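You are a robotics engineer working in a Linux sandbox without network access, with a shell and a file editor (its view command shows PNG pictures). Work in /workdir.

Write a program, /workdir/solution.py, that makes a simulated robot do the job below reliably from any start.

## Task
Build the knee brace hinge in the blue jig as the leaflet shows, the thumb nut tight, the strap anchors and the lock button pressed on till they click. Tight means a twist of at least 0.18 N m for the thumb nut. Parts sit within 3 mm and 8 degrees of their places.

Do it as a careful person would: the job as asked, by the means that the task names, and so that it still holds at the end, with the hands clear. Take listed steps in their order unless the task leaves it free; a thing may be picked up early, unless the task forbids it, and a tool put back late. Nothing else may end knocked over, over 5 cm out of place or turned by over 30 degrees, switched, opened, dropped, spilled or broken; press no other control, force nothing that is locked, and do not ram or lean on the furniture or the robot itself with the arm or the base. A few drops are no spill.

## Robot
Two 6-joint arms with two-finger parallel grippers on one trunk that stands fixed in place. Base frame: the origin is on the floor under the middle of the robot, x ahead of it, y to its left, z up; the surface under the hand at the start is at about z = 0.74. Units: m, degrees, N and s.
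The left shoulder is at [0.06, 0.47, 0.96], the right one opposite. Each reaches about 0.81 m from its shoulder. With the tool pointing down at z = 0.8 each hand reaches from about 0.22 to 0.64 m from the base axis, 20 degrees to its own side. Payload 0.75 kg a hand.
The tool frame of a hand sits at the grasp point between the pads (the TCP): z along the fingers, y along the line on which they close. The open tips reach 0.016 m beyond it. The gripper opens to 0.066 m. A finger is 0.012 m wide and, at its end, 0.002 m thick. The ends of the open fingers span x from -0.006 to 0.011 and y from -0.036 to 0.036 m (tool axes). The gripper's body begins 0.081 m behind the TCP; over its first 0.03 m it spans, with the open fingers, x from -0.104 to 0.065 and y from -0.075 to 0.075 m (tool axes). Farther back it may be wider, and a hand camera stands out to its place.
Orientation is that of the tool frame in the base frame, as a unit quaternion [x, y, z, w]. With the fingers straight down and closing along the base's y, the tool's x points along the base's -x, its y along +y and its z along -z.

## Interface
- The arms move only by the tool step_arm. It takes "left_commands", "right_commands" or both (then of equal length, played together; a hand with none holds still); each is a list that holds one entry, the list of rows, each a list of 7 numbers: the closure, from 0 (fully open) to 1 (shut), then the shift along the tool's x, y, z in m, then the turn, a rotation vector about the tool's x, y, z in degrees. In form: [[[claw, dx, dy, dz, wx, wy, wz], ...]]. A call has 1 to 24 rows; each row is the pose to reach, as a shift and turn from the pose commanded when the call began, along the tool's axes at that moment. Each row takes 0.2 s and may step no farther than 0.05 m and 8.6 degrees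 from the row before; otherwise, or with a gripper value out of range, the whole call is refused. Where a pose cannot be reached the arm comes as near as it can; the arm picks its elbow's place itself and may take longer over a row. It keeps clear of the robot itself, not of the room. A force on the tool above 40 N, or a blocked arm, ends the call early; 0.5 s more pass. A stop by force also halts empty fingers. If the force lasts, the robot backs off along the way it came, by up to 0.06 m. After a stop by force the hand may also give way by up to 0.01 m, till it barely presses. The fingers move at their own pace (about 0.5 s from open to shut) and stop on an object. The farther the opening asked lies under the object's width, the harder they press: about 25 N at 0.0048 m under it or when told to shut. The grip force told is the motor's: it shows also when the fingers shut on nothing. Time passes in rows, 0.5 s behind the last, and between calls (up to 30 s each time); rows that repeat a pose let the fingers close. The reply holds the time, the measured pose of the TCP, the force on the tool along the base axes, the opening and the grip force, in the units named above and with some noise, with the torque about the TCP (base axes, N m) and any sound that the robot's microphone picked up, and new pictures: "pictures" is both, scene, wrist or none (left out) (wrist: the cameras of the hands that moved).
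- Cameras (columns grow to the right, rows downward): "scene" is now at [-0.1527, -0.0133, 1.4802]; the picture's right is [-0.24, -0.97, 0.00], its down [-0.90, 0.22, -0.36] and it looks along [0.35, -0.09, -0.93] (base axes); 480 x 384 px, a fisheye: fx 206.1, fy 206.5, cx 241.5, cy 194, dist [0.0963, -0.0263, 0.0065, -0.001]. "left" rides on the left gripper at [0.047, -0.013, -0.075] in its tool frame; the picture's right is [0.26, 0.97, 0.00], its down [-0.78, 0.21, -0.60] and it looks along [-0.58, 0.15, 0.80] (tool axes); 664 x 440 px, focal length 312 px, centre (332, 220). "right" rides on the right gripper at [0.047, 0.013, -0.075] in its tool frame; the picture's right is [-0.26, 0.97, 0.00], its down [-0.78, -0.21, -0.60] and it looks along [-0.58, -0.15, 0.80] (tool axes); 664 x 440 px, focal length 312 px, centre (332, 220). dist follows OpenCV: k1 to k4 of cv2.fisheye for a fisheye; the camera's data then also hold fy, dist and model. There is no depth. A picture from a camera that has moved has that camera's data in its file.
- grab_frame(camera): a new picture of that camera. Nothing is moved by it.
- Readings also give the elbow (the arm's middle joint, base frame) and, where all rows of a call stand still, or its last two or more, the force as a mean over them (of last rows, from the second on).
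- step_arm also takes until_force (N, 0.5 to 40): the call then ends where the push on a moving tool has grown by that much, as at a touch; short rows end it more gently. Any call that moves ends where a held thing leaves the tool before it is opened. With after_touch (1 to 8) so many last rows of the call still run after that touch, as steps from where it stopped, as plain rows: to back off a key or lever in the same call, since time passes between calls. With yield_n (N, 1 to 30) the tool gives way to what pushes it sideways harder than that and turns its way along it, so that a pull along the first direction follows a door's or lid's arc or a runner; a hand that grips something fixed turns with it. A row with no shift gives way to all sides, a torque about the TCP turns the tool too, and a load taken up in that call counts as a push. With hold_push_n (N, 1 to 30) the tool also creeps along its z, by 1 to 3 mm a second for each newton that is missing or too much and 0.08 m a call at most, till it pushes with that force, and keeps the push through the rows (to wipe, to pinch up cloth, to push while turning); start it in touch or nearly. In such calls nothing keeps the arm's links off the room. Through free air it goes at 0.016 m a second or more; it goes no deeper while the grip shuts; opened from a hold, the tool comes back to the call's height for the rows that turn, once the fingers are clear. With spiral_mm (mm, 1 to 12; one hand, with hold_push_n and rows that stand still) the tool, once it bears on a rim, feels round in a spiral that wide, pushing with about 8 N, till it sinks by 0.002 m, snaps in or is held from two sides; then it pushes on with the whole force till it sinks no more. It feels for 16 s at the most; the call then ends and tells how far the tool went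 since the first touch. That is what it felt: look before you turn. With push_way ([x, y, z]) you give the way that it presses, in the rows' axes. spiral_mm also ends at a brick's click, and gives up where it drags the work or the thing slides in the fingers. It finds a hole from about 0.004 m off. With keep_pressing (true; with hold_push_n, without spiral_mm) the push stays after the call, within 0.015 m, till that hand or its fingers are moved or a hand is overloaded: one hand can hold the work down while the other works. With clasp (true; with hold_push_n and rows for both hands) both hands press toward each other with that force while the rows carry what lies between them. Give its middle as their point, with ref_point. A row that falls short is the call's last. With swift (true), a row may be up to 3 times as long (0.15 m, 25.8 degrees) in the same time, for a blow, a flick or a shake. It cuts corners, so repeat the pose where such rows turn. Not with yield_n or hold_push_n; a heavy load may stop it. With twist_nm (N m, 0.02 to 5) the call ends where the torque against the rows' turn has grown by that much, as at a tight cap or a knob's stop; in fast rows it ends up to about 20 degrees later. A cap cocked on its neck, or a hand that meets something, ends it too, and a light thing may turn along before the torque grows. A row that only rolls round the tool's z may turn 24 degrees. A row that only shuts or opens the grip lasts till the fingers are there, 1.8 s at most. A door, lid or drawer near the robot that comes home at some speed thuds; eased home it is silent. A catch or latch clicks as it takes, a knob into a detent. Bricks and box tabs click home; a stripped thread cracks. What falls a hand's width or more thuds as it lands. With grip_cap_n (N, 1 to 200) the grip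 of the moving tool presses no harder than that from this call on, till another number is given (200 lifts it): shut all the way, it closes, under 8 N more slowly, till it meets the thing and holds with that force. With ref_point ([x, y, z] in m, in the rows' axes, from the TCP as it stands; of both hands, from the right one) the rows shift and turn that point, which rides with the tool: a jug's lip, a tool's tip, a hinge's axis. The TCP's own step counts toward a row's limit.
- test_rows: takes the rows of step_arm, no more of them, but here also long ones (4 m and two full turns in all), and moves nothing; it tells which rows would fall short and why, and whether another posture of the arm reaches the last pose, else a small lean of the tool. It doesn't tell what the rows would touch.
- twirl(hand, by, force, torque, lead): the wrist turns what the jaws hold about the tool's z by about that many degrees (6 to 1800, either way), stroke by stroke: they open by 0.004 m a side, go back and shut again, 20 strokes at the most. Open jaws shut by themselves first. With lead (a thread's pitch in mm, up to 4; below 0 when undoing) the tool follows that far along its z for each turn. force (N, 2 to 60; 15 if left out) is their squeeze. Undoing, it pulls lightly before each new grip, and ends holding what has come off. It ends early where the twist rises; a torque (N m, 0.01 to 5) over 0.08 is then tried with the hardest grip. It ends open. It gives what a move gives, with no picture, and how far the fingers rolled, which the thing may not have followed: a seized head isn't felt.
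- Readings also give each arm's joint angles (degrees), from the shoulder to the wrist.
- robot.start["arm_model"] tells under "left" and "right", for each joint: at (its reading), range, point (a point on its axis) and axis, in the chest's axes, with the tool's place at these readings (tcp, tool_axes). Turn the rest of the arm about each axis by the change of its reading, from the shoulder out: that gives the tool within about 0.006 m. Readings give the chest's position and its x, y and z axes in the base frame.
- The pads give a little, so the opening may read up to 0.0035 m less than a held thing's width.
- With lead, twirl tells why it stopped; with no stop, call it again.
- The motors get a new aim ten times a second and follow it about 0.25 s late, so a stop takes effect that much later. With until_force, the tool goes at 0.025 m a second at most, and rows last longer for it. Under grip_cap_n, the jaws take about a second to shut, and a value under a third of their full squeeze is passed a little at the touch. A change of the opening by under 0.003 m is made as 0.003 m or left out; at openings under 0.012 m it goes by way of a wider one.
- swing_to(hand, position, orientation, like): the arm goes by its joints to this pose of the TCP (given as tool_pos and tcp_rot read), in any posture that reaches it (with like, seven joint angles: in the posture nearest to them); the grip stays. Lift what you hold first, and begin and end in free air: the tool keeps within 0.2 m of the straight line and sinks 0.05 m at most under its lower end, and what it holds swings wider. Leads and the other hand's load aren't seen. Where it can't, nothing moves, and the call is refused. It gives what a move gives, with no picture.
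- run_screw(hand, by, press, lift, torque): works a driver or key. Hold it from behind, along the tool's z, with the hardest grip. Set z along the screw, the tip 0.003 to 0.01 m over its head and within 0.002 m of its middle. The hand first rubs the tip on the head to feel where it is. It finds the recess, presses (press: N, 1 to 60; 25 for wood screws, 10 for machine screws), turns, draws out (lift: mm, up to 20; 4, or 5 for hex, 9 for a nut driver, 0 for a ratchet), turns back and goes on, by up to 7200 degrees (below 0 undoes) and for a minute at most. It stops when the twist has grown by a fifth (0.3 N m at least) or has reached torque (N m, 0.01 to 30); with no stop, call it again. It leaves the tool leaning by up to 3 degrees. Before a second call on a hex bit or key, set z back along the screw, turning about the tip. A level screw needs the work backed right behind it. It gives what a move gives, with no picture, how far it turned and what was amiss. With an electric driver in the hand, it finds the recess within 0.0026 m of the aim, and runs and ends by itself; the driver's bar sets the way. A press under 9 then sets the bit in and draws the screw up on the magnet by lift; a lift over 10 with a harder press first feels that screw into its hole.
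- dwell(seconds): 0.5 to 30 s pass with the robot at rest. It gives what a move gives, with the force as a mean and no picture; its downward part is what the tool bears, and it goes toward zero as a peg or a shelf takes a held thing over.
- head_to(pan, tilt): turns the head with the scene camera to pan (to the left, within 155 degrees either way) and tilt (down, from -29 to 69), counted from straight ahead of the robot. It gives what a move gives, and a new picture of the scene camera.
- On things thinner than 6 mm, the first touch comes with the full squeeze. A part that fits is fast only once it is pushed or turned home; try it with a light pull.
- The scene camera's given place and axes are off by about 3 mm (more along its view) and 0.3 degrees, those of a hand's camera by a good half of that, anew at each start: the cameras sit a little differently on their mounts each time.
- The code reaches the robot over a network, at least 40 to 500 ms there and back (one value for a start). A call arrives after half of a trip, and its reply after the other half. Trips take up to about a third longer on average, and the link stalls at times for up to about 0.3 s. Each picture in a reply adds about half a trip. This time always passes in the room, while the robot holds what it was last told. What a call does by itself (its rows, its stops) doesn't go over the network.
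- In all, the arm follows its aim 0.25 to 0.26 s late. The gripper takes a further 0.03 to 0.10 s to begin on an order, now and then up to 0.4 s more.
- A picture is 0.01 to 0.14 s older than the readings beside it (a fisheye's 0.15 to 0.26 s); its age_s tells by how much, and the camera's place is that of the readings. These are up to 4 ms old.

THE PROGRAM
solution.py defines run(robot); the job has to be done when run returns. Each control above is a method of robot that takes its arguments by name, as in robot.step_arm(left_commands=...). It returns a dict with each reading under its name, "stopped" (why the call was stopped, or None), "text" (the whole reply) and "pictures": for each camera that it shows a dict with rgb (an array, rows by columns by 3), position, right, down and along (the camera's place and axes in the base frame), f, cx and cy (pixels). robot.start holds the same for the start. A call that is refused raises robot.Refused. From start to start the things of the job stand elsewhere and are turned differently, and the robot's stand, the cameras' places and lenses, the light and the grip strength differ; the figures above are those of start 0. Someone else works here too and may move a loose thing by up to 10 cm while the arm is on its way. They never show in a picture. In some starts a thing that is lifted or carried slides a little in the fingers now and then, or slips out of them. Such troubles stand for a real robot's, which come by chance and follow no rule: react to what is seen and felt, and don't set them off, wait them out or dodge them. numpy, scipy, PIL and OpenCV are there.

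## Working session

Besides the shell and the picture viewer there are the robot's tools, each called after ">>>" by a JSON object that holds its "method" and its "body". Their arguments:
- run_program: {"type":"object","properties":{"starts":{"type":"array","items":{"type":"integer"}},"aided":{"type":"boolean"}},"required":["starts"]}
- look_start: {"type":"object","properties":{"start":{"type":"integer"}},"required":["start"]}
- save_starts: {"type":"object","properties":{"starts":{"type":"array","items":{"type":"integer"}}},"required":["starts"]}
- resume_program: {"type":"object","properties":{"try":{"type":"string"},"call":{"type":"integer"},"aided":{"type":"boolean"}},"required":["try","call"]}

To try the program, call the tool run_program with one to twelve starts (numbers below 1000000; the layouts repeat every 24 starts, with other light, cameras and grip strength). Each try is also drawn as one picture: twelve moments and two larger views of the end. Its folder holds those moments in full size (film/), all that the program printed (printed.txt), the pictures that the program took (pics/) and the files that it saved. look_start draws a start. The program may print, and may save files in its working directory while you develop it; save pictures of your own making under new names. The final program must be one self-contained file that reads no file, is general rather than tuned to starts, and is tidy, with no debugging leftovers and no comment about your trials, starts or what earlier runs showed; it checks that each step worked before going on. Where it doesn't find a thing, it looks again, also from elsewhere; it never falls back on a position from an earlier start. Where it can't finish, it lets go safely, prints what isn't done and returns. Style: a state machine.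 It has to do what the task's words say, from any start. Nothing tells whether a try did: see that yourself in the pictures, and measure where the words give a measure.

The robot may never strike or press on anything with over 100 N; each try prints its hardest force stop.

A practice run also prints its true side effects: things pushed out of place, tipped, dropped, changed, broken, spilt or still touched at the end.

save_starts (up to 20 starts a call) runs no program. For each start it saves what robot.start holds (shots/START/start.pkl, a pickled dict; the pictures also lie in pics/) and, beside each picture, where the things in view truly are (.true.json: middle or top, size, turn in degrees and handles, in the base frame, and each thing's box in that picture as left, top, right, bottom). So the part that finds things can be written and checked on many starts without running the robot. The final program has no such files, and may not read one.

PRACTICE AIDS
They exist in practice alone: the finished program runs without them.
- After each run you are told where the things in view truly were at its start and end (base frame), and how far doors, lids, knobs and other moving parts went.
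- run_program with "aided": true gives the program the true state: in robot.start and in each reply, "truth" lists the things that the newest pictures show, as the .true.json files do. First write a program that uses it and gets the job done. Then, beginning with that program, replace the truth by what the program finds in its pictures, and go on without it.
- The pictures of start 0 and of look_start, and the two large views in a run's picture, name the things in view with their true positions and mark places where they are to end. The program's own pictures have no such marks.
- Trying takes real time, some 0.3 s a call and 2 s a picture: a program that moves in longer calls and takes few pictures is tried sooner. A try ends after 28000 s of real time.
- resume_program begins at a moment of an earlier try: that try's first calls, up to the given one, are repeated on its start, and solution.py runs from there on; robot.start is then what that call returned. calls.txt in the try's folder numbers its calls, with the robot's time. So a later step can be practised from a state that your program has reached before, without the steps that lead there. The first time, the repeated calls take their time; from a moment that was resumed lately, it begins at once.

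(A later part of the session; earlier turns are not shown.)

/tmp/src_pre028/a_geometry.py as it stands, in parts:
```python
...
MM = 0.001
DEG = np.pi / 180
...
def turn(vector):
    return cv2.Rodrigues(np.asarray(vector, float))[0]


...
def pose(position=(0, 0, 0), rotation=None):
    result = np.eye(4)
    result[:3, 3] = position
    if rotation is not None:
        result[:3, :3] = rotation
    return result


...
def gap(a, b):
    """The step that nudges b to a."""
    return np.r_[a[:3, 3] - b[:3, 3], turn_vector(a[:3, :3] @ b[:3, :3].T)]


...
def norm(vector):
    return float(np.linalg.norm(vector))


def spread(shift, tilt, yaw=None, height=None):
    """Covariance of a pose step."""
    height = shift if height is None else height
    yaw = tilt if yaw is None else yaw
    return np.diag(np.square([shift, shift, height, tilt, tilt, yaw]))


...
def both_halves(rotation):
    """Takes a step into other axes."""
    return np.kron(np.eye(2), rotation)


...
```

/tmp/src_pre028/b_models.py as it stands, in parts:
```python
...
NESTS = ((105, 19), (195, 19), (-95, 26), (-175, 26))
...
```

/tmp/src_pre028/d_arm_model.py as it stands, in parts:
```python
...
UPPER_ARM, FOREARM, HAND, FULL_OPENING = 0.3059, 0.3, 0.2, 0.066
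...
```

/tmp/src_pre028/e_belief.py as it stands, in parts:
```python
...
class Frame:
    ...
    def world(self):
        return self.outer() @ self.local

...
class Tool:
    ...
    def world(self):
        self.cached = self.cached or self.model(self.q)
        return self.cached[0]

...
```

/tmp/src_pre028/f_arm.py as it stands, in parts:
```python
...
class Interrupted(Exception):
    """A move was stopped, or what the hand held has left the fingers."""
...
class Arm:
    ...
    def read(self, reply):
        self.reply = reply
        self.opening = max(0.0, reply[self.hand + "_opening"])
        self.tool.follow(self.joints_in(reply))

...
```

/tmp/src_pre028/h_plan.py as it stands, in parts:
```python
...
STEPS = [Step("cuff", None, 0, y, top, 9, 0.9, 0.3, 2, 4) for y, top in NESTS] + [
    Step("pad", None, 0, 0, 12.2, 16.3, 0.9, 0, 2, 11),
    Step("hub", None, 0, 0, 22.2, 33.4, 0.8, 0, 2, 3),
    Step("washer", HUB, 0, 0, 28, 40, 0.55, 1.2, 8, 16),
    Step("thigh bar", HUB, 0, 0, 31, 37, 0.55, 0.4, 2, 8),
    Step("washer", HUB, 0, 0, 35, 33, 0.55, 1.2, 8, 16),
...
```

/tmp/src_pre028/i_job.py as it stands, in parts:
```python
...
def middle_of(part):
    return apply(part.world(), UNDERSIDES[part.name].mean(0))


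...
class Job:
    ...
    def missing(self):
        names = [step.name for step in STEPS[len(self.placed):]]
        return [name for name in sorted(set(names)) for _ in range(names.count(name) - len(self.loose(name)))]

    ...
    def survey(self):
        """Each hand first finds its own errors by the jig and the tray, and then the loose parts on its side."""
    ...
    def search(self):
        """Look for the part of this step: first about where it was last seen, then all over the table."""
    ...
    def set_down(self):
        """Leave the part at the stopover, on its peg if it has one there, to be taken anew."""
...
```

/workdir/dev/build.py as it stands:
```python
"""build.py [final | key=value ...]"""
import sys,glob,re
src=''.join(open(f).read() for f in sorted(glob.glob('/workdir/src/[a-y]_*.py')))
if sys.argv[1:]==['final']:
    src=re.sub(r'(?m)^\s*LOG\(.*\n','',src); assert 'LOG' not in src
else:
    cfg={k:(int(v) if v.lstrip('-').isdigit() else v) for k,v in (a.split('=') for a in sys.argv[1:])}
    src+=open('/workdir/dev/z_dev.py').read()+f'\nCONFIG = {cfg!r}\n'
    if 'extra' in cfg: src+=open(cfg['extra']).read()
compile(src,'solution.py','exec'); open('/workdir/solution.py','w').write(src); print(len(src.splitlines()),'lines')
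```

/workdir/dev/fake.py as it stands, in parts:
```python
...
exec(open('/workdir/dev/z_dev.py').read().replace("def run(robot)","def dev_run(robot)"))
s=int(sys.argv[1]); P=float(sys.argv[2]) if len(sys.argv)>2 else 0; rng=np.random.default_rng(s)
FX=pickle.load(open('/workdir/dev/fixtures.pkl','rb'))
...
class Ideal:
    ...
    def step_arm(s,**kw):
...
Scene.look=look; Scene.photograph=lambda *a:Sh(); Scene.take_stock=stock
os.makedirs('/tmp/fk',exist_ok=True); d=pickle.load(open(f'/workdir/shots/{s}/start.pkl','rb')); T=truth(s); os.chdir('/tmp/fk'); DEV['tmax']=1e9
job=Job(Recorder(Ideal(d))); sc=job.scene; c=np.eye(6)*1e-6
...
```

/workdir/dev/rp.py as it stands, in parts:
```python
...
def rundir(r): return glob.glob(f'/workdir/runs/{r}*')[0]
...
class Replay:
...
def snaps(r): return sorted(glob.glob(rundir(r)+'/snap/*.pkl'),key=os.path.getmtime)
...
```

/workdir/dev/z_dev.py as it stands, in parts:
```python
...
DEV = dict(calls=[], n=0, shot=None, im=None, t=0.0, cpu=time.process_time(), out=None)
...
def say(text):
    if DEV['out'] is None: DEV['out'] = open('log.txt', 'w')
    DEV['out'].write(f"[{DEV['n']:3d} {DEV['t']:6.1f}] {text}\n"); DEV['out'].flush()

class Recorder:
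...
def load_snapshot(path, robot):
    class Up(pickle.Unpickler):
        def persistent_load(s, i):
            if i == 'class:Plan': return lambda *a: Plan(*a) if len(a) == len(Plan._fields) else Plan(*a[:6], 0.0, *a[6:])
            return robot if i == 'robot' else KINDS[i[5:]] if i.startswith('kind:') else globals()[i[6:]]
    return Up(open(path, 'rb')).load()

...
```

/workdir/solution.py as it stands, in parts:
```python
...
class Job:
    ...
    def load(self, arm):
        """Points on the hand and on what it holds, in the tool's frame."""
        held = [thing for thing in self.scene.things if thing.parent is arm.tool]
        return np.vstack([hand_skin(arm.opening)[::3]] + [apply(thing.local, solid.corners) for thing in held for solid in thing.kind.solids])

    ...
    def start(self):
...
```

```bash
cd /workdir; cat > /tmp/v1.py <<'EOF'
exec(open('/workdir/dev/rp.py').read().split("if __name__")[0])
import re
for r in sys.argv[1:]:
    out=f'/tmp/rp_{r}'; os.system(f'rm -rf {out}'); os.makedirs(out); 
    log=open(rundir(r)+'/log.txt').read().split('\n'); k=[i for i,l in enumerate(log) if 'missing' in l][0]; end=int(log[k][1:4])
    old=[(m.group(1),np.array(m.group(2).split(),float)[:2]) for l in log[:k] if (m:=re.search(r'\+ ([a-z ]+) \[([^\]]*)\]',l))]
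    f=[f for f in snaps(r) if 'survey' in f][0]; os.chdir(out)
    rp=Replay(r,int(os.path.basename(f).split('_')[0])); rp.C=[c for c in rp.C if c[0]<=end]
    rob=Recorder(rp); job,state,DEV['n']=load_snapshot(f,rob); DEV.update(stop=99,out=None,calls=[])
    job.scene.tray.play=job.scene.jig.play=spread(1.5*MM,0,.4*DEG,0)
    t0=time.process_time()
    try: job.survey(); how='done'
    except StopIteration: how='OUT OF PICTURES'
    new=[(t.name,t.world()[:2,3]) for t in job.scene.things if t.parent is None and t.name not in('jig','tray')]
    d=[min([norm(p-q) for m,q in old if m==n],default=1) for n,p in new]
    print(r,how,'n',DEV['n'],'of',end,'missing',job.missing(),'worst diff %.1f'%(max(d)*1000),'cpu %.0f'%(time.process_time()-t0),flush=True)
EOF
(OMP_NUM_THREADS=1 python3 /tmp/v1.py 027_start10 027_start11 027_start12 027_start13 027_start14 027_start15 > /tmp/v1a.txt 2>&1 &  OMP_NUM_THREADS=1 python3 /tmp/v1.py 027_start16 027_start17 027_start18 027_start19 027_start7 027_start9 > /tmp/v1b.txt 2>&1; wait); cat /tmp/v1a.txt /tmp/v1b.txt
```

```text
027_start10 done n 23 of 23 missing [] worst diff 1.5 cpu 9
027_start11 done n 17 of 17 missing [] worst diff 1.8 cpu 6
027_start12 done n 11 of 11 missing [] worst diff 1.6 cpu 5
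027_start13 done n 17 of 17 missing [] worst diff 3.9 cpu 6
027_start14 done n 17 of 17 missing [] worst diff 2.8 cpu 6
027_start15 done n 17 of 17 missing [] worst diff 4.8 cpu 7
027_start16 done n 11 of 11 missing [] worst diff 1.6 cpu 5
027_start17 done n 17 of 17 missing [] worst diff 4.2 cpu 6
027_start18 done n 21 of 21 missing [] worst diff 3.2 cpu 6
027_start19 done n 23 of 23 missing [] worst diff 3.4 cpu 10
027_start7 done n 21 of 21 missing [] worst diff 7.3 cpu 6
027_start9 done n 11 of 11 missing [] worst diff 2.2 cpu 4
```

```bash
cd /workdir; for s in 7 15; do grep ' + ' runs/027_start$s/log.txt | head -12 | sed 's/d \[.*| seen/| seen/' | cut -c13-130; echo; grep ' + ' /tmp/rp_027_start$s/log.txt | sed 's/d \[.*| seen/| seen/' | cut -c13-140; echo ======; done
```

```text
   + cuff [ 0.448 -0.445  0.74 ] -0 | seen [ 447.6 -445.3  740.2] true [0.445, -0.442] foot 0.74 yaw -90.0 tilt 0
   + anchor [ 0.628 -0.453  0.74 ] 2 d [ 0.2 -0.  -0.2 -0.1  0.  -0. ] s 0
   + anchor [ 0.601 -0.348  0.74 ] -3 d [-0.   0.  -0.   0.   0.1  0. ] s 0
   + cuff [ 0.401 -0.33   0.74 ] 8 | seen [ 400.9 -329.8  740.1] true [0.398, -0.326] foot 0.74 yaw -82.0 tilt 0
   + button [ 0.702 -0.438  0.74 ] 32 | seen [ 701.2 -438.2  740.6] true [0.698, -0.433] foot 0.74 yaw -58.0 tilt 0
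   + anchor [0.548 0.424 0.74 ] 163 | seen [548.2 424.  739.4] true [0.551, 0.423] foot 0.74 yaw -107.0 tilt 0
   + cuff [0.452 0.393 0.74 ] 7 | seen [451.6 393.3 740.8] true [0.456, 0.393] foot 0.74 yaw -84.0 tilt 0
   + pa| seen [649.9 320.4 740.2] true [0.653, 0.318] foot 0.74 yaw -81.0 tilt 0
   + anchor [0.524 0.299 0.74 ] 19 | seen [524.6 299.1 739.4] true [0.527, 0.298] foot 0.74 yaw -71.0 tilt 0
   + cuff [0.43  0.318 0.74 ] 2 | seen [429.9 318.5 739.9] true [0.433, 0.318] foot 0.74 yaw -89.0 tilt 0
   + hub [0.775 0.381 0.74 ] 28 | seen [774.8 380.8 739.9] true [0.785, 0.383] foot 0.74 yaw -62.0 tilt 0
   + nut [ 0.761 -0.291  0.74 ] 4 | seen [ 761.  -290.6  739.8] true [0.764, -0.292] foot 0.74 yaw -62.0 tilt 0

   + cuff [ 0.448 -0.445  0.74 ] -0 leans False 0 | seen [ 447.6 -445.3  740.2] true [0.445, -0.442] foot 0.74 yaw -90.0 tilt 0
   + anchor [ 0.628 -0.453  0.74 ] 2 leans False 0 d [ 0.2 -0.  -0.2 -0.1  0.  -0. ] s 0
   + anchor [ 0.601 -0.348  0.74 ] -3 leans False 0 d [-0.   0.  -0.   0.   0.1  0. ] s 0
   + cuff [ 0.401 -0.33   0.74 ] 8 leans False 0 | seen [ 400.9 -329.8  740.1] true [0.398, -0.326] foot 0.74 yaw -82.0 tilt 0
   + button [ 0.702 -0.438  0.74 ] 32 leans False 0 | seen [ 701.2 -438.2  740.6] true [0.698, -0.433] foot 0.74 yaw -58.0 tilt 
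   + anchor [0.548 0.424 0.74 ] 163 leans False 0 | seen [548.2 424.1 739.4] true [0.551, 0.423] foot 0.74 yaw -107.0 tilt 0
   + cuff [0.452 0.393 0.74 ] 7 leans False 0 | seen [451.6 393.3 740.8] true [0.456, 0.393] foot 0.74 yaw -84.0 tilt 0
   + pa| seen [649.9 320.4 740.2] true [0.653, 0.318] foot 0.74 yaw -81.0 tilt 0
   + anchor [0.524 0.299 0.74 ] 19 leans False 0 | seen [524.6 299.1 739.4] true [0.527, 0.298] foot 0.74 yaw -71.0 tilt 0
   + cuff [0.43  0.318 0.74 ] 2 leans False 0 | seen [429.9 318.5 739.9] true [0.433, 0.318] foot 0.74 yaw -89.0 tilt 0
   + hub [0.774 0.38  0.74 ] 28 leans False 0 | seen [775.6 380.7 739. ] true [0.785, 0.383] foot 0.74 yaw -62.0 tilt 0
   + nut [ 0.761 -0.291  0.74 ] 4 leans False 0 | seen [ 761.  -290.8  739.8] true [0.764, -0.292] foot 0.74 yaw -62.0 tilt 0
======
   + cuff [ 0.415 -0.395  0.74 ] 1 | seen [ 414.8 -394.5  740.9] true [0.418, -0.396] foot 0.74 yaw -89.0 tilt 0
   + anchor [ 0.613 -0.319  0.74 ] 153 d [-1.7 -0.4  1.7  0.1 -0.3 -0.2] s 0
   + anchor [ 0.585 -0.434  0.74 ] -4 d [-1.6  0.3  1.6  0.  -0.1  0. ] s 0
   + nut [ 0.691 -0.292  0.74 ] 3 | seen [ 687.2 -292.7  742.9] true [0.69, -0.292] foot 0.74 yaw -120.0 tilt 0
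   + button [ 0.752 -0.4    0.74 ] 155 | seen [ 745.2 -400.2  744.3] true [0.75, -0.4] foot 0.74 yaw -116.0 tilt 0
   + cuff [0.423 0.467 0.74 ] 141 | seen [422.8 467.2 740. ] true [0.422, 0.465] foot 0.74 yaw -128.0 tilt 0
   + cuff [0.446 0.33  0.74 ] 4 | seen [445.7 330.2 740.1] true [0.445, 0.328] foot 0.74 yaw -85.0 tilt 0
   + anchor [0.642 0.417 0.74 ] 10 | seen [642.6 417.4 739.6] true [0.64, 0.416] foot 0.74 yaw -80.0 tilt 0
   + anchor [0.58  0.325 0.74 ] -9 | seen [579.8 325.3 739.8] true [0.579, 0.324] foot 0.74 yaw -99.0 tilt 0
   + pa| seen [738.9 334.9 740.8] true [0.738, 0.334] foot 0.74 yaw -65.0 tilt 0
   + hub [0.774 0.428 0.74 ] -1 | seen [774.  427.9 740. ] true [0.783, 0.425] foot 0.74 yaw -91.0 tilt 0
   + cuff [ 0.454 -0.299  0.74 ] 11 | seen [ 453.9 -299.   739.9] true [0.455, -0.302] foot 0.74 yaw -79.0 tilt 0

   + cuff [ 0.415 -0.395  0.74 ] 1 leans False 0 | seen [ 414.8 -394.5  740.9] true [0.418, -0.396] foot 0.74 yaw -89.0 tilt 0
   + anchor [ 0.613 -0.319  0.74 ] 153 leans False 0 d [-1.7 -0.4  1.7  0.1 -0.3 -0.2] s 0
   + anchor [ 0.585 -0.434  0.74 ] -4 leans False 0 d [-1.5  0.3  1.6  0.  -0.1  0. ] s 0
   + nut [ 0.691 -0.292  0.74 ] 3 leans False 0 | seen [ 687.1 -292.7  742.9] true [0.69, -0.292] foot 0.74 yaw -120.0 tilt 0
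   + button [ 0.752 -0.4    0.74 ] 155 leans False 0 | seen [ 744.2 -400.2  744.7] true [0.75, -0.4] foot 0.74 yaw -116.0 tilt 0
   + cuff [0.423 0.467 0.74 ] 141 leans False 0 | seen [422.7 467.1 740. ] true [0.422, 0.465] foot 0.74 yaw -128.0 tilt 0
   + cuff [0.446 0.33  0.74 ] 4 leans False 0 | seen [445.6 330.1 740.1] true [0.445, 0.328] foot 0.74 yaw -85.0 tilt 0
   + anchor [0.642 0.417 0.74 ] 10 leans False 0 | seen [642.6 417.3 739.6] true [0.64, 0.416] foot 0.74 yaw -80.0 tilt 0
   + anchor [0.58  0.325 0.74 ] -9 leans False 0 | seen [579.7 325.3 739.8] true [0.579, 0.324] foot 0.74 yaw -99.0 tilt 0
   + pa| seen [738.9 334.8 740.8] true [0.738, 0.334] foot 0.74 yaw -65.0 tilt 0
   + hub [0.774 0.428 0.74 ] -1 leans False 0 | seen [773.9 427.9 739.9] true [0.783, 0.425] foot 0.74 yaw -91.0 tilt 0
   + cuff [ 0.454 -0.299  0.74 ] 11 leans False 0 | seen [ 453.9 -299.   739.9] true [0.455, -0.302] foot 0.74 yaw -79.0 tilt 0
======
```

```bash
cd /workdir; for r in runs/026_start* runs/027_start*; do grep -n -m3 -B3 -A3 'recover' $r/log.txt | grep -E '!|recover|opening|==' | cut -c1-170 | sed "s|^|$(basename $r) |"; done | head -50; sed -n 1,12p runs/027_start14/calls.txt | cut -c1-200; cat src/f_arm.py | sed -n 1,265p | grep -n 'def ' 
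```

```text
026_start7 316-[172  249.6]   opening 6.7 of 8
026_start7 317-[173  251.9]     ! step_arm stopped in row 5 (left hand): the held thing left the tool; the commanded pose is now the measured one ['stopped in row 5 (left hand): the
026_start7 318:[173  251.9] == recover step 5 cpu 12 at 04:04:07
026_start7 319-[175  254.7] == search step 5 cpu 13 at 04:04:11
026_start7 321-[177  257.5] == choose step 5 cpu 13 at 04:04:15
026_start7 585:[381  499.0] == recover step 6 cpu 21 at 04:14:07
026_start7 586-[383  501.8] == search step 6 cpu 21 at 04:14:12
027_start13 480-[280  418.9]   opening 21.0 of 22
027_start13 481-[281  420.6] == place step 9 cpu 23 at 09:21:14
027_start13 482-[282  423.2]     ! step_arm stopped in row 8 (right hand): the held thing left the tool; the commanded pose is now the measured one ['stopped in row 8 (right hand): t
027_start13 483:[282  423.2] == recover step 9 cpu 23 at 09:21:21
027_start13 484-[284  426.2] == search step 9 cpu 23 at 09:21:26
027_start14 495-[280  478.7]   opening 21.0 of 22
027_start14 496-[281  480.5] == place step 9 cpu 24 at 09:23:17
027_start14 497-[282  483.8]     ! step_arm stopped in row 10 (right hand): the held thing left the tool; the commanded pose is now the measured one ['stopped in row 10 (right hand):
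027_start14 498:[282  483.8] == recover step 9 cpu 24 at 09:23:25
027_start14 499-[284  487.1] == search step 9 cpu 24 at 09:23:29
027_start15 306-[160  293.2]   opening 6.4 of 8
027_start15 307-[161  295.8]     ! step_arm stopped in row 5 (left hand): the held thing left the tool; the commanded pose is now the measured one ['stopped in row 5 (left hand): the
027_start15 308:[161  295.8] == recover step 5 cpu 17 at 09:15:22
027_start15 309-[163  299.2] == search step 5 cpu 17 at 09:15:27
027_start15 311-[165  302.7] == choose step 5 cpu 18 at 09:15:33
027_start7 253-[116  186.4]   opening 49.2 of 50
027_start7 254-[117  188.0] == place step 3 cpu 14 at 09:12:01
027_start7 255-[118  191.2]     ! step_arm stopped in row 10 (right hand): the held thing left the tool; the commanded pose is now the measured one ['stopped in row 10 (right hand):
027_start7 256:[118  191.2] == recover step 3 cpu 14 at 09:12:07
027_start7 257-[120  193.9] == search step 3 cpu 14 at 09:12:12
1 2.0 s swing_to
2 4.0 s swing_to
3 5.7 s head_to
4 10.1 s step_arm
5 10.4 s grab_frame
6 14.4 s step_arm
7 14.7 s grab_frame
8 20.3 s step_arm
9 20.6 s grab_frame
10 24.6 s step_arm
11 24.9 s grab_frame
12 29.2 s step_arm
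23:    def __init__(self, hand):
28:    def terms(self, q, way):
32:    def command(self, q, way):
36:    def doubt_command(self, cov):
39:    def learn(self, command, q, way, moved):
60:    def __init__(self, robot, belief, hand):
72:    def joints_in(self, reply):
76:    def read(self, reply):
81:    def shot(self, picture=None):
87:    def fingers(self):
90:    def swing(self, tool):
98:    def flipped(self):
101:    def holds(self):
104:    def heard(self, *sounds):
107:    def send(self, commands, **options):
127:    def follow(self, path, free=True, fingers_first=False, **options):
142:    def line(self, *legs):
151:    def slide(self, goal, pace=0.012, free=True):
154:    def swivel(self, goal, centre, angle, **options):
160:    def twist(self, centre):
165:    def inlet(self, goal, depth):
171:        def turning_back(ways):
178:    def hover(self, goal, depth):
185:    def lacking(self, goal, point):
188:    def glide(self, goal, point, ways):
200:    def sink(self, goal, point):
209:    def travel(self, goal, rise):
222:    def rise(self, height, pace=0.012):
229:    def creep(self, distance, force=3, way=DOWN):
240:    def giving_way(self):
245:    def open_on_the_way(self, opening):
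249:    def grip(self, opening, **options):
254:def creep_rows(distance):
258:def creep_length(rows):
263:def eased(rows):
```

```bash
cd /workdir; cat src/f_arm.py
```

```text
# ---------------------------------------------------------------- moving soft arms

# The last stretch down to a goal: its height, and how much it slants.
GLIDE, SLANT = 9.6 * MM, 0.17


class Interrupted(Exception):
    """A move was stopped, or what the hand held has left the fingers."""


class Slack:
    """Learns how far from its command each joint comes to rest: sag under weight, and friction against its way."""

    # Per joint, in degrees: sag, sag per N m more than the usual load, friction, friction per N m more.
    USUAL = np.array([[0, 0, 0.22, 0], [1.4, 0.15, 0.78, 0.07], [0.5, 0.15, 0.46, 0.05],
                      [0, 1.1, 0.14, 0], [0.07, 0.4, 0.1, 0], [0, 0, 0.27, 0]]) * DEG
    DOUBT = np.array([[0.03, 0, 0.06, 0], [0.15, 0.04, 0.1, 0.02], [0.2, 0.2, 0.1, 0.08],
                      [0.08, 0.6, 0.05, 0], [0.1, 0.5, 0.06, 0.1], [0.08, 0, 0.08, 0]]) * DEG
    LOAD = np.array([0, 8.5, 3.8, 0, 0, 0])

    def __init__(self, hand):
        self.hand = hand
        self.values = self.USUAL.ravel()
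        self.cov = np.diag(np.r_[self.DOUBT.ravel() ** 2, np.diag(spread(0.5 * MM, 0.1 * DEG))])

    def terms(self, q, way):
        load = weight_torques(self.hand, q) - self.LOAD
        return (np.eye(6)[:, :, None] * np.c_[np.ones(6), load, -way, -way * load]).reshape(6, 24)

    def command(self, q, way):
        """The pose to command so that the joints, each going its way (1, -1, or 0 for staying), rest at q."""
        return forward(self.hand, q - self.terms(q, way) @ self.values)[0]

    def doubt_command(self, cov):
        self.cov[24:, 24:] += cov

    def learn(self, command, q, way, moved):
        """Learn from where the joints have come to rest. Gives the pose that they show to be commanded."""
        slopes = forward(self.hand, q)[1]
        rows = np.c_[slopes @ self.terms(q, way), np.eye(6)]
        unexplained = np.where(moved, 0.04 * DEG, 1.0 * DEG)
        noise = spread(0.7 * MM, 0.12 * DEG) + slopes * unexplained ** 2 @ slopes.T
        miss = gap(self.command(q, way), command)
        self.doubt_command(spread(0.06 * MM, 0.01 * DEG))
        if miss @ np.linalg.solve(rows @ self.cov @ rows.T + noise, miss) > 40:
            LOG(f"    heal {self.hand} {(miss / ([MM] * 3 + [DEG] * 3)).round(1)}")
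            self.doubt_command(np.outer(miss, miss) + spread(1 * MM, 0.1 * DEG))
        gain = self.cov @ rows.T @ np.linalg.inv(rows @ self.cov @ rows.T + noise)
        self.cov = self.cov - gain @ rows @ self.cov
        self.values = self.values + gain[:24] @ miss
        return nudge(command, gain[24:] @ miss)


class Arm:
    WORTH_MOVING = np.array([0.02, 0.04, 0.08, 0.12, 0.1, 0.25]) * DEG
    SOFTNESS = np.array([0.3, 0.15, 0.15, 1.1, 0.4, 1.1])

    def __init__(self, robot, belief, hand):
        self.robot, self.hand = robot, hand
        self.tool = Tool(belief, hand, self.joints_in(robot.start))
        self.camera = Frame(belief, self.tool, camera_mount(hand), spread(1.2 * MM, 0.15 * DEG))
        self.slack = Slack(hand)
        self.command = None
        self.closure = 0.0
        self.held_width = 0.0
        self.opening = robot.start[hand + "_opening"]
        self.reply = robot.start
        self.whites = []

    def joints_in(self, reply):
        tool = pose(reply[self.hand + "_tool_pos"], Rotation.from_quat(reply[self.hand + "_tcp_rot"]).as_matrix())
        return joints_for(self.hand, tool)

    def read(self, reply):
        self.reply = reply
        self.opening = max(0.0, reply[self.hand + "_opening"])
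        self.tool.follow(self.joints_in(reply))

    def shot(self, picture=None):
        picture = picture or self.robot.grab_frame(camera=self.hand)["pictures"][self.hand]
        self.whites.append(table_white(picture["rgb"]))
        usual = np.median(self.whites, 0)
        return Shot(picture, usual * np.clip(self.whites[-1].mean() / usual.mean(), 0.9, 1.1))

    def fingers(self):
        return [(FINGERS[side], pose([0, side * self.opening / 2, 0])) for side in (1, -1)]

    def swing(self, tool):
        """Go by the joints through free air, which also makes the commanded pose and the wrist's posture known."""
        q = self.tool.joints(tool)
        self.command = self.slack.command(q, np.sign(q - self.tool.q))
        self.read(self.robot.swing_to(hand=self.hand, position=self.command[:3, 3].tolist(),
                                      orientation=Rotation.from_matrix(self.command[:3, :3]).as_quat().tolist(),
                                      like=np.insert((q - JOINT_ZERO) / DEG, 2, 0).round(1).tolist()))

    def flipped(self):
        return self.reply[self.hand + "_joint angles"][5] < 5

    def holds(self):
        return self.opening > self.held_width - 5.5 * MM

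    def heard(self, *sounds):
        return any(sound in self.reply["text"].lower() for sound in sounds)

    def send(self, commands, **options):
        """Command these poses row by row."""
        rows, before = [], self.command
        for command in commands:
            step = gap(command, before)
            count = int(max(norm(step[:3]) / 0.045, norm(step[3:]) / (8.4 * DEG))) + 1
            rows += [nudge(before, step * (k + 1) / count) for k in range(count)]
            before = command
        for first in range(0, len(rows), 24):
            steps = [both_halves(self.command[:3, :3].T) @ gap(command, self.command) for command in rows[first:first + 24]]
            table = [[self.closure, *step[:3].round(4).tolist(), *(step[3:] / DEG).round(2).tolist()] for step in steps]
            reply = self.robot.step_arm(**{self.hand + "_commands": [table]}, **options)
            self.command = self.command @ pose(table[-1][1:4], turn(np.multiply(table[-1][4:], DEG)))
            self.read(reply)
            if reply["stopped"]:
                self.command = forward(self.hand, self.tool.q)[0]
                self.slack.doubt_command(spread(5 * MM, 0.7 * DEG))
            if reply["stopped"] or not self.holds():
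                raise Interrupted(self)

    def follow(self, path, free=True, fingers_first=False, **options):
        """Pass through these joint angles, a row each, taking up each joint's friction before it is to move."""
        start = self.tool.q
        way, turned, commands = np.zeros(6), start.copy(), [self.command] * fingers_first
        path = [start, *path, path[-1]]
        for k, q in enumerate(path):
            ahead = path[min(k + 2, len(path) - 1)] - turned
            way = np.where(np.abs(ahead) > self.WORTH_MOVING, np.sign(ahead), way)
            turned = np.where(way * (q - turned) > 0, q, turned)
            commands.append(self.slack.command(turned, way))
        self.send(commands, **options)
        if free:
            moved = (way != 0) & (np.abs(path[-1] - path[max(0, len(path) - 6)]) > 2 * self.WORTH_MOVING)
            self.command = self.slack.learn(self.command, self.tool.q, way, moved)

    def line(self, *legs):
        """Joint angles along straight ways, each given as (goal, length of a row), easing in and out."""
        start, path = self.tool.world(), []
        for goal, pace in legs:
            step = gap(goal, start)
            path += [self.tool.joints(nudge(start, step * share)) for share in eased(max(norm(step[:3]), 0.2 * norm(step[3:])) / pace)]
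            start = goal
        return path

    def slide(self, goal, pace=0.012, free=True):
        self.follow(self.line((goal, pace)), free)

    def swivel(self, goal, centre, angle, **options):
        """Swivel the hand by angle about the upright through centre so as to end at goal."""
        start = gap(self.tool.world(), swivelled(goal, centre, -angle))
        shares = np.linspace(0, 1, int(abs(angle) / (7.6 * DEG)) + 2)[1:]
        self.follow([self.tool.joints(nudge(swivelled(goal, centre, (share - 1) * angle), start * (1 - share))) for share in shares], **options)

    def twist(self, centre):
        """The torque on the hand about the upright through centre."""
        arm = self.tool.world()[:3, 3] - centre
        return self.reply[self.hand + "_ft_torque"][2] + np.cross(arm, self.reply[self.hand + "_force"])[2]

    def inlet(self, goal, depth):
        """Two level ways along which the hand can close in on goal, and then sink by depth, with no joint having to turn back."""
        q = self.tool.joints(goal)
        slopes = forward(self.hand, q)[1]
        rates, levers = np.linalg.pinv(slopes, 0.003)[:, :3], np.linalg.norm(slopes[:2], axis=0)

        def turning_back(ways):
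            glides = (DOWN + SLANT * np.array([[1, 1], [0, 0], [2, 0], [0, 2], [2, 2]]) @ ways) * GLIDE
            moves = np.vstack([glides] + [DOWN * depth] * 3) @ rates.T
            return (np.clip(-np.sign(moves[0]) * moves, 0, 2 * Slack.USUAL[:, 2]) @ levers).sum()

        return min((rot_z(-SIDE[self.hand] * q[0]).T[:2] * np.array(signs)[:, None] for signs in SIGNS), key=turning_back)

    def hover(self, goal, depth):
        """Come to rest on the slanting way down to goal, with every joint's friction taken up. Gives the inlet."""
        ways = self.inlet(goal, depth)
        back = -(DOWN + SLANT * ways.sum(0)) * GLIDE
        self.follow(self.line((shifted(goal, 2.2 * back), 0.013), (shifted(goal, back), 0.005)))
        return ways

    def lacking(self, goal, point):
        return apply(goal, point) - apply(self.tool.world(), point)

    def glide(self, goal, point, ways):
        """From a hover, creep until a point of the hand is at its place at goal. Tells how far beside it that ends."""
        for _ in range(5):
            lack = self.lacking(goal, point)
            if lack[2] > -0.9 * MM:
                break
            down = min(-lack[2], 5 * MM)
            level = np.clip(ways @ lack * (0.95 * down / -lack[2]) ** 0.7 * 0.85, 0, 2.5 * SLANT * down) @ ways
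            self.creep(down, way=level + DOWN * creep_length(creep_rows(down)))
            LOG("glide", arm=self, goal=goal, point=point)
        return norm(self.lacking(goal, point)[:2])

    def sink(self, goal, point):
        """Lower a point of the hand gently to its height at goal, or until it is held up."""
        stalls = 0
        while -self.lacking(goal, point)[2] > 1 * MM and stalls < 2:
            before = -self.lacking(goal, point)[2]
            self.creep(before)
            LOG(f"sink {before / MM:.1f}", arm=self, goal=goal, point=point)
            stalls += -self.lacking(goal, point)[2] > 0.7 * before

    def travel(self, goal, rise):
        """Go by the joints. rise tells for a pose on the way how much higher the hand has to pass."""
        start, end = self.tool.q, self.tool.joints(goal)
        rows = max(norm(goal[:3, 3] - self.tool.world()[:3, 3]) / 0.026, np.abs(end - start).max() / (5 * DEG))
        path = np.array([start + share * (end - start) for share in [0, *eased(rows)]])
        models = [self.tool.model(q) for q in path]
        rises = np.array([max(0.0, rise(tool)) for tool, _ in models])
        order = np.arange(len(path))
        rises = (rises - 0.012 * np.abs(order - order[:, None])).max(1)
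        lifts = np.outer(rises / [slopes[2, 1] for _, slopes in models], [0, 1, 0, 0, 0, 0])
        up, down = (np.linspace(0, 1, int(rises[k] / 0.012 + 0.7), endpoint=False)[:, None] * lifts[k] for k in (0, -1))
        self.follow([*(start + up), *(path + lifts), *(end + down[::-1]), end])

    def rise(self, height, pace=0.012):
        goal = raised(self.tool.world(), height)
        for _ in range(3):
            self.slide(goal, pace)
            if self.lacking(goal, np.zeros(3))[2] < 6 * MM:
                break

    def creep(self, distance, force=3, way=DOWN):
        """Push along a way for about that far. Unlike a move to a pose, this adds no scatter."""
        rows, before = creep_rows(distance), forward(self.hand, self.tool.q)[0]
        way = gap(forward(self.hand, self.tool.joints(shifted(self.tool.world(), way / norm(way) * 5 * MM)))[0], before)[:3]
        way /= norm(way)
        self.send([self.command] * rows, hold_push_n=force, push_way=(way @ self.command[:3, :3]).round(3).tolist())
        gone, free = gap(forward(self.hand, self.tool.q)[0], before)[:3] @ way, creep_length(rows) * max(1, force / 15)
        self.command = shifted(self.command, way * min(free, gone + (1.3 * force - 1) * MM))
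        doubt = np.r_[way, 0, 0, 0] * (0.3 * MM + 0.6 * np.clip(free - gone, 0, force * MM))
        self.slack.doubt_command(np.outer(doubt, doubt))

    def giving_way(self):
        """The way in which to push so that the soft joints press straight down."""
        slopes = forward(self.hand, self.tool.q)[1][:3]
        return slopes * self.SOFTNESS @ slopes.T @ DOWN

    def open_on_the_way(self, opening):
        self.closure = float(np.clip(1 - opening / FULL_OPENING, 0, 1))
        self.held_width = 0.0

    def grip(self, opening, **options):
        self.open_on_the_way(opening)
        self.send([self.command] * 2, **options)


def creep_rows(distance):
    return int(np.clip(distance / (3.2 * MM) + 0.85, 1, 24))


def creep_length(rows):
    """How far a push of so many rows goes through free air."""
    return max(1.6, 3.2 * rows - 1.8) * MM


def eased(rows):
    shares = np.linspace(0, 1, int(rows) + 2)[1:]
    return shares ** 2 * (3 - 2 * shares)
```

```bash
cd /workdir; grep -h '^CONFIG' runs/02[0-3]*/solution.py | sort | uniq | head; python3 - <<'EOF'
import pickle
for s in (14,17):
    print(s,pickle.load(open(f'/workdir/shots/{s}/start.pkl','rb'))['left_tool_pos'], )
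for s in (14,17):
    C=pickle.load(open(f'/workdir/runs/027_start{s}/calls.pkl','rb')); print(s,C[0][3]['right_tool_pos'], pickle.load(open(f'/workdir/shots/{s}/start.pkl','rb'))['right_tool_pos'])
EOF
cat src/b_models.py
```

```text
CONFIG = {'snap': '/workdir/runs/017_start3/snap/725_choose.pkl', 'extra': '/tmp/x.py', 'stop': 18}
CONFIG = {'snap': '/workdir/runs/017_start3/snap/725_choose.pkl', 'extra': '/tmp/x.py', 'stop': 1}
CONFIG = {'snap': '/workdir/runs/017_start3/snap/725_choose.pkl', 'extra': '/tmp/x.py'}
14 [0.3214, 0.1477, 1.0652]
17 [0.322, 0.1465, 1.037]
14 [0.3292, -0.129, 1.0224] [0.3287, -0.1296, 1.0227]
17 [0.3285, -0.1276, 1.0178] [0.329, -0.1271, 1.0177]


# ---------------------------------------------------------------- what the things look like (mm)

# Colour of each surface as a share of the table's (red, green, blue), and how much its brightness varies.
COLOURS = {
    "unknown": (0.6, 0.6, 0.6, 3.0), "table": (0.95, 0.95, 0.95, 0.12), "finger": (0.17, 0.17, 0.16, 0.5),
    "blue": (0.48, 0.67, 0.87, 0.18), "block": (1.08, 1.06, 0.98, 0.1), "block side": (0.5, 0.52, 0.52, 0.35),
    "steel": (0.5, 0.52, 0.55, 0.38), "wood": (0.73, 0.56, 0.36, 0.25), "navy": (0.19, 0.34, 0.66, 0.25),
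    "black": (0.27, 0.27, 0.27, 0.27), "nylon": (1.0, 1.0, 0.91, 0.17), "nylon side": (0.55, 0.55, 0.5, 0.35),
    "alu": (0.95, 0.97, 0.95, 0.15), "hole": (0.35, 0.3, 0.25, 0.5), "teal": (0.35, 0.8, 0.8, 0.2),
    "orange": (1.1, 0.65, 0.35, 0.2), "grey": (0.75, 0.77, 0.77, 0.12), "grey side": (0.5, 0.5, 0.5, 0.25),
    "red": (0.86, 0.27, 0.24, 0.25), "green": (0.25, 0.65, 0.3, 0.25), "foam": (0.13, 0.17, 0.3, 0.3),
    "shell": (0.55, 0.56, 0.58, 0.18), "slot": (0.25, 0.25, 0.25, 0.3), "brass": (0.55, 0.38, 0.1, 0.35),
    "dark": (0.08, 0.07, 0.07, 0.5), "strip": (0.65, 0.65, 0.62, 0.4), "dark red": (0.35, 0.08, 0.07, 0.4),
}
SIGNS = list(itertools.product((1, -1), repeat=2))
NESTS = ((105, 19), (195, 19), (-95, 26), (-175, 26))
WASHER_PEGS = ((28.5, -80), (28.5, -20), (-28.5, -20))
PIN_HOLES = {"green pin": (-18.6, 10.75), "red pin": (-18.6, -10.75)}


def jig_solids():
    solids = [prism("blue", oblong(121.6, 458, 0, 10), 0, 12.2)]
    for y, top in NESTS:
        outline = oblong(80, 37.8, 0, y)
        solids += [prism("block side", outline, 12.2, top), mark("block", outline, top)]
        pins = [(51.2, 0), (-51.2, 0)] + [(28 * s, 28.5 * t) for s, t in SIGNS]
        solids += [peg(a, y + b, 2.8, 12.2, top + 9, 2, 1.9) for a, b in pins]
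    solids += [peg(38.1, 10.6 * s, 2.8, 12.2, 55.6, 2, 1.9) for s in (1, -1)]
    solids += [peg(23.15 * s, 23.15 * t, 2.8, 12.2, 28.5, 2, 1.9) for s, t in SIGNS]
    return solids + [prism("steel", ring(3.9, 51.8 * s, 10 + 221 * t), 12.2, 16.7) for s, t in SIGNS]


def tray_solids():
    solids = [prism("wood", oblong(110, 519.4, 1.5, 9.8), 0, 7.3), prism("wood", oblong(22, 64, -28.5, -102), 7.3, 23)]
    solids += [prism("wood", oblong(99, 10, 1.5, y), 7.3, 18) for y in (89.5, 219.5)]
    for x, y in WASHER_PEGS + ((-4.8, -200),):
        solids += [prism("wood", ring(6, x, y), 7.3, 18), prism("steel", ring(2.8, x, y), 18, 26, seen=False)]
    return solids


def tabbed(colour, radius, width, low, high):
    return [prism(colour, ring(radius), low, high), prism(colour, oblong(24, width, 32), low, high)]


def bar_solids(end, holes, label):
    outline = np.vstack([ring(11, 0, end - 11 * np.sign(end)), oblong(22, abs(end) - 11, 0, (end - 11 * np.sign(end)) / 2)])
    return [prism("alu", outline, 0, 4), prism("alu", ring(13.9), 0, 4.01), mark("hole", ring(4.5), 4),
            *[mark("hole", ring(4.75, 0, y), 4) for y in holes], mark(label, oblong(15.7, 39.7, 0, sum(holes) / 2), 4)]


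def washer_solids():
    return [prism("nylon side", ring(13), 0, 3), mark("nylon", ring(13), 3), mark("nylon side", ring(4.5), 3, 2)]


def plate_solids():
    holes = [ring(3.45, *hole) for hole in (*PIN_HOLES.values(), (-21.5, 0))] + [ring(4.45)]
    return tabbed("grey side", 29, 14.1, 0, 8) + tabbed("grey", 29, 14.1, 8, 8.03) + [mark("hole", hole, 8, 2) for hole in holes]


def pin_solids(colour):
    head = stack(colour, (ring(5.2), 25), (ring(5.95), 25.7), (ring(5.95), 34.3), (ring(5.2), 35))
    return [head, prism("steel", ring(3), 0, 25)]


def cuff_solids():
    outline = oblong(94.9, 49.8, round_=12)
    return [prism("foam", outline, 0, 5.8), prism("shell", outline, 5.8, 12), peg(0, 0, 4.05, 12, 26, 2.9, 1.6),
            *[mark("slot", oblong(4, 34, x), 12) for x in (38, -38)]]


def nut_solids():
    return [prism("black", ring(18, sides=12), 12, 24), prism("brass", ring(8.6, sides=24), 0, 12), mark("dark", ring(4.1), 24)]


def button_solids():
    return [prism("red", oblong(33.9, 21.9, round_=4), 4, 15), prism("red", oblong(31.7, 15.7), 0, 4), mark("dark red", ring(4.5), 15)]


def anchor_solids():
    return [prism("black", oblong(51.7, 27.8, round_=3.3), 3.5, 15), prism("black", oblong(49.8, 21.6), 0, 3.5),
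            mark("dark", ring(4.5), 15), *[mark("strip", oblong(5.4, 22.2, x), 15) for x in (18.6, -18.6)]]


def finger_solids(side):
    """One finger of the shut gripper, in the tool's frame."""
    tip = [[x, y, 16] for x in (8.8, -1.07) for y in (-0.24, 1.27)]
    middle = [[-18, 4.28, -33], [-18, 17.87, -33], [18.89, 4.79, -33], [18.89, 21.77, -33]]
    back = list(itertools.product((-27, 21), (6, 27), (-57,)))
    knuckle = [[x, y, z] for x, z in ring(9, 19, -49) for y in (5, 28)]
    root = list(itertools.product((-27, 21), (6, 30), (-81,)))
    pieces = (tip + middle, middle + back, back + knuckle + root)
    return [Solid(np.multiply(piece, [1, side, 1]), "finger", seen=piece is pieces[0]) for piece in pieces]


FINGERS = {side: finger_solids(side) for side in (1, -1)}
PALM = [prism("finger", oblong(50, 150, -2), -111, -81, seen=False), prism("finger", oblong(64, 64), -200, -111, seen=False),
        prism("finger", oblong(80, 50, -64), -150, -95, seen=False)]
LENS = [prism("finger", oblong(40, 60, 45), -105, -75, seen=False)]
TABLE = [prism("table", oblong(700, 1300), -20, 0, seen=False)]

# period: the turn in degrees after which a thing looks the same (0: round). grips: where the fingertips may take it,
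# each as (direction of the hand in degrees, x, y, z, width between the fingers), the best ones first.
Kind = namedtuple("Kind", "solids period grips")
KINDS = {
    "jig": Kind(jig_solids(), 360, []),
    "tray": Kind(tray_solids(), 360, []),
    "cuff": Kind(cuff_solids(), 180, [(0, x, 0, 9, 50) for x in (0, -12, 12)] + [(way, 0, 0, 20.5, 8) for way in range(15, 180, 15)]),
    "pad": Kind([prism("navy", ring(28.5), 0, 10)], 0, [(0, 0, 0, 8.5, 58)]),
    "hub": Kind(tabbed("black", 28.9, 13.7, 0, 5.7) + [peg(0, 0, 3.95, 5.7, 46, 2, 3.1)], 360,
                [(way, 0, 0, 36, 8) for way in range(-84, 85, 6)]),
    "washer": Kind(washer_solids(), 0, [(0, 0, 0, 2, 26)]),
    "thigh bar": Kind(bar_solids(221.6, (105, 195), "teal") + [peg(0, 55, 4, 4, 13, 2.4, 2.1)], 360,
                      [(-90, 0, y, 2.5, 22) for y in (135, 125, 145, 155)]),
    "calf bar": Kind(bar_solids(-199.2, (-95, -175), "orange"), 360, [(90, 0, -y, 2.5, 22) for y in (135, 125, 115, 145, 160)]),
    "plate": Kind(plate_solids(), 360, [(way, 0, 0, 4.5, 58) for way in range(-66, 67, 6)]),
    "green pin": Kind(pin_solids("green"), 0, [(0, 0, 0, 31.5, 12)]),
    "red pin": Kind(pin_solids("red"), 0, [(0, 0, 0, 31.5, 12)]),
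    "nut": Kind(nut_solids(), 30, [(15, 0, 0, 19, 35)]),
    "button": Kind(button_solids(), 180, [(0, 0, 0, 11.5, 22), (90, 0, 0, 11.5, 34)]),
    "anchor": Kind(anchor_solids(), 180, [(0, 0, 0, 11.5, 28), (90, 0, 0, 11.5, 52)]),
}


def underside(kind):
    skin = np.vstack([solid.skin(2.5 * MM) for solid in kind.solids])
    return skin[skin[:, 2] < 0.1 * MM]


UNDERSIDES = {name: underside(kind) for name, kind in KINDS.items() if kind.grips}


def squeezed(kind, opening):
    """A soft part as it looks between the fingers."""
    share = (opening - 0.5 * MM) / np.ptp(kind.solids[0].corners[:, 1])
    return kind._replace(solids=[Solid(solid.corners / MM * [1, share, 1], solid.colour) for solid in kind.solids])


TRAY_PLACES = [("washer", *at, 18) for at in WASHER_PEGS] + [
    ("plate", -4.8, -200, 18), ("green pin", -28.5, -80.8, 8), ("red pin", -28.5, -122.8, 8),
    ("thigh bar", 28.8, 45, 18), ("calf bar", -26.2, 250, 18)]
```

```bash
cd /workdir; cat > dev/x_drop.py <<'EOF'

import json
NATURAL = json.load(open('/workdir/dev/drop.json'))
_Job = Job
class Job(_Job):
    def __init__(self, robot):
        _Job.__init__(self, robot)
        at = robot.start['left_tool_pos']
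        self.natural = next((n for n in NATURAL if norm(np.subtract(at, n['at'])) < 0.0009), None)
        if self.natural: DEV['stop'] = self.natural['stop']
        self.rng = np.random.default_rng(int(abs(at[0] * 1e4) + abs(at[1] * 1e6)))
        first = [int(k) for k in self.rng.permutation([6, 7, 9, 5, int(self.rng.choice([4, 0, 11]))])]
        later = [int(k) for k in self.rng.permutation([12, 14, 15, 16, 11 if 11 not in first else 13])]
        self.todo = None if self.natural else first[:3] + later[:1] + first[3:4] + later[1:3] + first[4:] + later[3:]
        self.testing = self.dropped = False
        self.others = []
    @property
    def step(self):
        return STEPS[self.todo[0]] if self.testing else STEPS[len(self.placed)]
    def loose(self, name):
        return [t for t in _Job.loose(self, name) if t not in self.others]
    def missing(self):
        if not self.testing: return _Job.missing(self)
        return [] if self.loose(self.step.name) else [self.step.name]
    def base(self): return self.scene.jig if self.testing else _Job.base(self)
    def guides(self): return [] if self.testing else _Job.guides(self)
    def seat(self):
        if not self.testing: return _Job.seat(self)
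        s = self.step
        return self.scene.jig.world() @ pose([s.x * MM, (s.y if s.name != 'anchor' else NESTS[s.on][0]) * MM, s.z * MM])
    def choose(self):
        if self.todo: self.testing = True
        return _Job.choose(self)
    def scan(self, hand, view, fallen=False):
        _Job.scan(self, hand, view, fallen)
        T = DEV.get('truth'); T = T.get('things', T) if isinstance(T, dict) else T
        if fallen and T: say('TRUE ' + '; '.join(f"{t['name']} {t['centre']} yaw {t['yaw']} tilt {t['tilt']}" for t in T if self.step.name.split()[0] in t['name']))
    def place(self):
        if not self.testing: return _Job.place(self)
        if self.dropped:
            say(f'RESULT ok {self.step.name} tries {self.tries}')
            self.stopover = self.home
            self.set_down()
            return self.advance
        self.dropped, self.home, arm, row = True, self.origin, self.plan.arm, int(self.rng.integers(3, 11))
        self.others = [t for t in self.loose(self.step.name) if t is not self.part]
        def send(commands, **options):
            del arm.send
            commands = list(commands)
            rows = []
            for k, command in enumerate(commands[:row + 3]):
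                step = both_halves(arm.command[:3, :3].T) @ gap(command, arm.command)
                rows.append([1.0 if k < row else max(0.0, 1 - (self.plan.width + 0.006) / FULL_OPENING), *step[:3].round(4).tolist(), *(step[3:] / DEG).round(2).tolist()])
            reply = arm.robot.step_arm(**{arm.hand + '_commands': [rows]})
            arm.command = arm.command @ pose(rows[-1][1:4], turn(np.multiply(rows[-1][4:], DEG)))
            arm.read(reply); arm.held_width = 0.0; arm.closure = rows[-1][0]
            say(f'DROP {self.step.name} row {row} at {middle_of(self.part).round(3)}')
            raise Interrupted(arm)
        arm.send = send
        return _Job.place(self)
    def advance(self):
        self.todo.pop(0); self.tries = self.upsets = 0; self.dropped = False; self.others = []; self.last_seen = None
        return self.choose if self.todo and DEV['t'] < 640 else None
    def give_up(self):
        if not self.testing: return _Job.give_up(self)
        say(f'RESULT FAIL {self.step.name} tries {self.tries}')
        if isinstance(self.part.parent, Tool):
            self.stopover = self.origin; self.set_down()
        return self.advance
EOF
echo '[{"at":[0.3214,0.1477,1.0652],"stop":10},{"at":[0.322,0.1465,1.037],"stop":6}]' > dev/drop.json
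python3 - <<'EOF'
import pickle,numpy as np
for s in range(20): print(s,pickle.load(open(f'/workdir/shots/{s}/start.pkl','rb'))['left_tool_pos'],end='; ')
EOF
sed -e "s|^s=int(sys.argv\[1\])|exec(open('/workdir/dev/x_drop.py').read())\ns=int(sys.argv[1])|" -e "s|DEV\['tmax'\]=1e9|DEV['tmax']=1e9; sys.path.insert(0,'/workdir/dev')|" dev/fake.py > /tmp/fake_drop.py; python3 /tmp/fake_drop.py 2 2>&1 | tail; grep -E 'RESULT|DROP' /tmp/fk/log.txt
```

```text
0 [0.3233, 0.1439, 1.0624]; 1 [0.313, 0.1653, 1.0921]; 2 [0.3528, 0.2249, 1.0737]; 3 [0.3515, 0.2261, 1.0486]; 4 [0.3874, 0.1554, 0.97]; 5 [0.3666, 0.2015, 1.0418]; 6 [0.3103, 0.1714, 1.0877]; 7 [0.3582, 0.2156, 1.0399]; 8 [0.4158, 0.2076, 0.9697]; 9 [0.3049, 0.1802, 1.0873]; 10 [0.3544, 0.2218, 1.0122]; 11 [0.3568, 0.2177, 1.0455]; 12 [0.3184, 0.1551, 1.0179]; 13 [0.2666, 0.1151, 1.0807]; 14 [0.3214, 0.1477, 1.0652]; 15 [0.3547, 0.2215, 1.0745]; 16 [0.3281, 0.1322, 1.0195]; 17 [0.322, 0.1465, 1.037]; 18 [0.2663, 0.1128, 1.0683]; 19 [0.3459, 0.2348, 1.0096]; t 490.7999999999992 calls 270 upsets 0
[ 13   27.9] DROP pad row 10 at [0.636 0.223 0.789]
[ 22   45.0] RESULT ok pad tries 2
[ 36   66.0] DROP hub row 10 at [0.665 0.148 0.798]
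[ 45   80.9] RESULT ok hub tries 2
[ 59  102.9] DROP thigh bar row 8 at [0.596 0.135 0.833]
[ 69  123.1] RESULT ok thigh bar tries 2
[ 84  149.0] DROP green pin row 8 at [0.553 0.038 0.818]
[ 93  163.5] RESULT ok green pin tries 2
[111  194.9] DROP calf bar row 8 at [ 0.568 -0.043  0.82 ]
[120  213.0] RESULT ok calf bar tries 2
[136  240.2] DROP anchor row 6 at [0.64  0.37  0.778]
[145  254.3] RESULT ok anchor tries 2
[160  279.2] DROP plate row 5 at [ 0.479 -0.158  0.796]
[171  302.1] RESULT ok plate tries 2
[188  334.2] DROP washer row 5 at [ 0.506 -0.05   0.796]
[199  361.5] RESULT ok washer tries 2
[230  420.8] DROP button row 10 at [0.565 0.064 0.805]
[239  438.3] RESULT ok button tries 3
[254  464.8] DROP nut row 3 at [ 0.68  -0.242  0.769]
[263  482.3] RESULT ok nut tries 2
```

```bash
cd /workdir; python3 dev/build.py extra=/workdir/dev/x_drop.py tmax=800
```

```text
2286 lines
```

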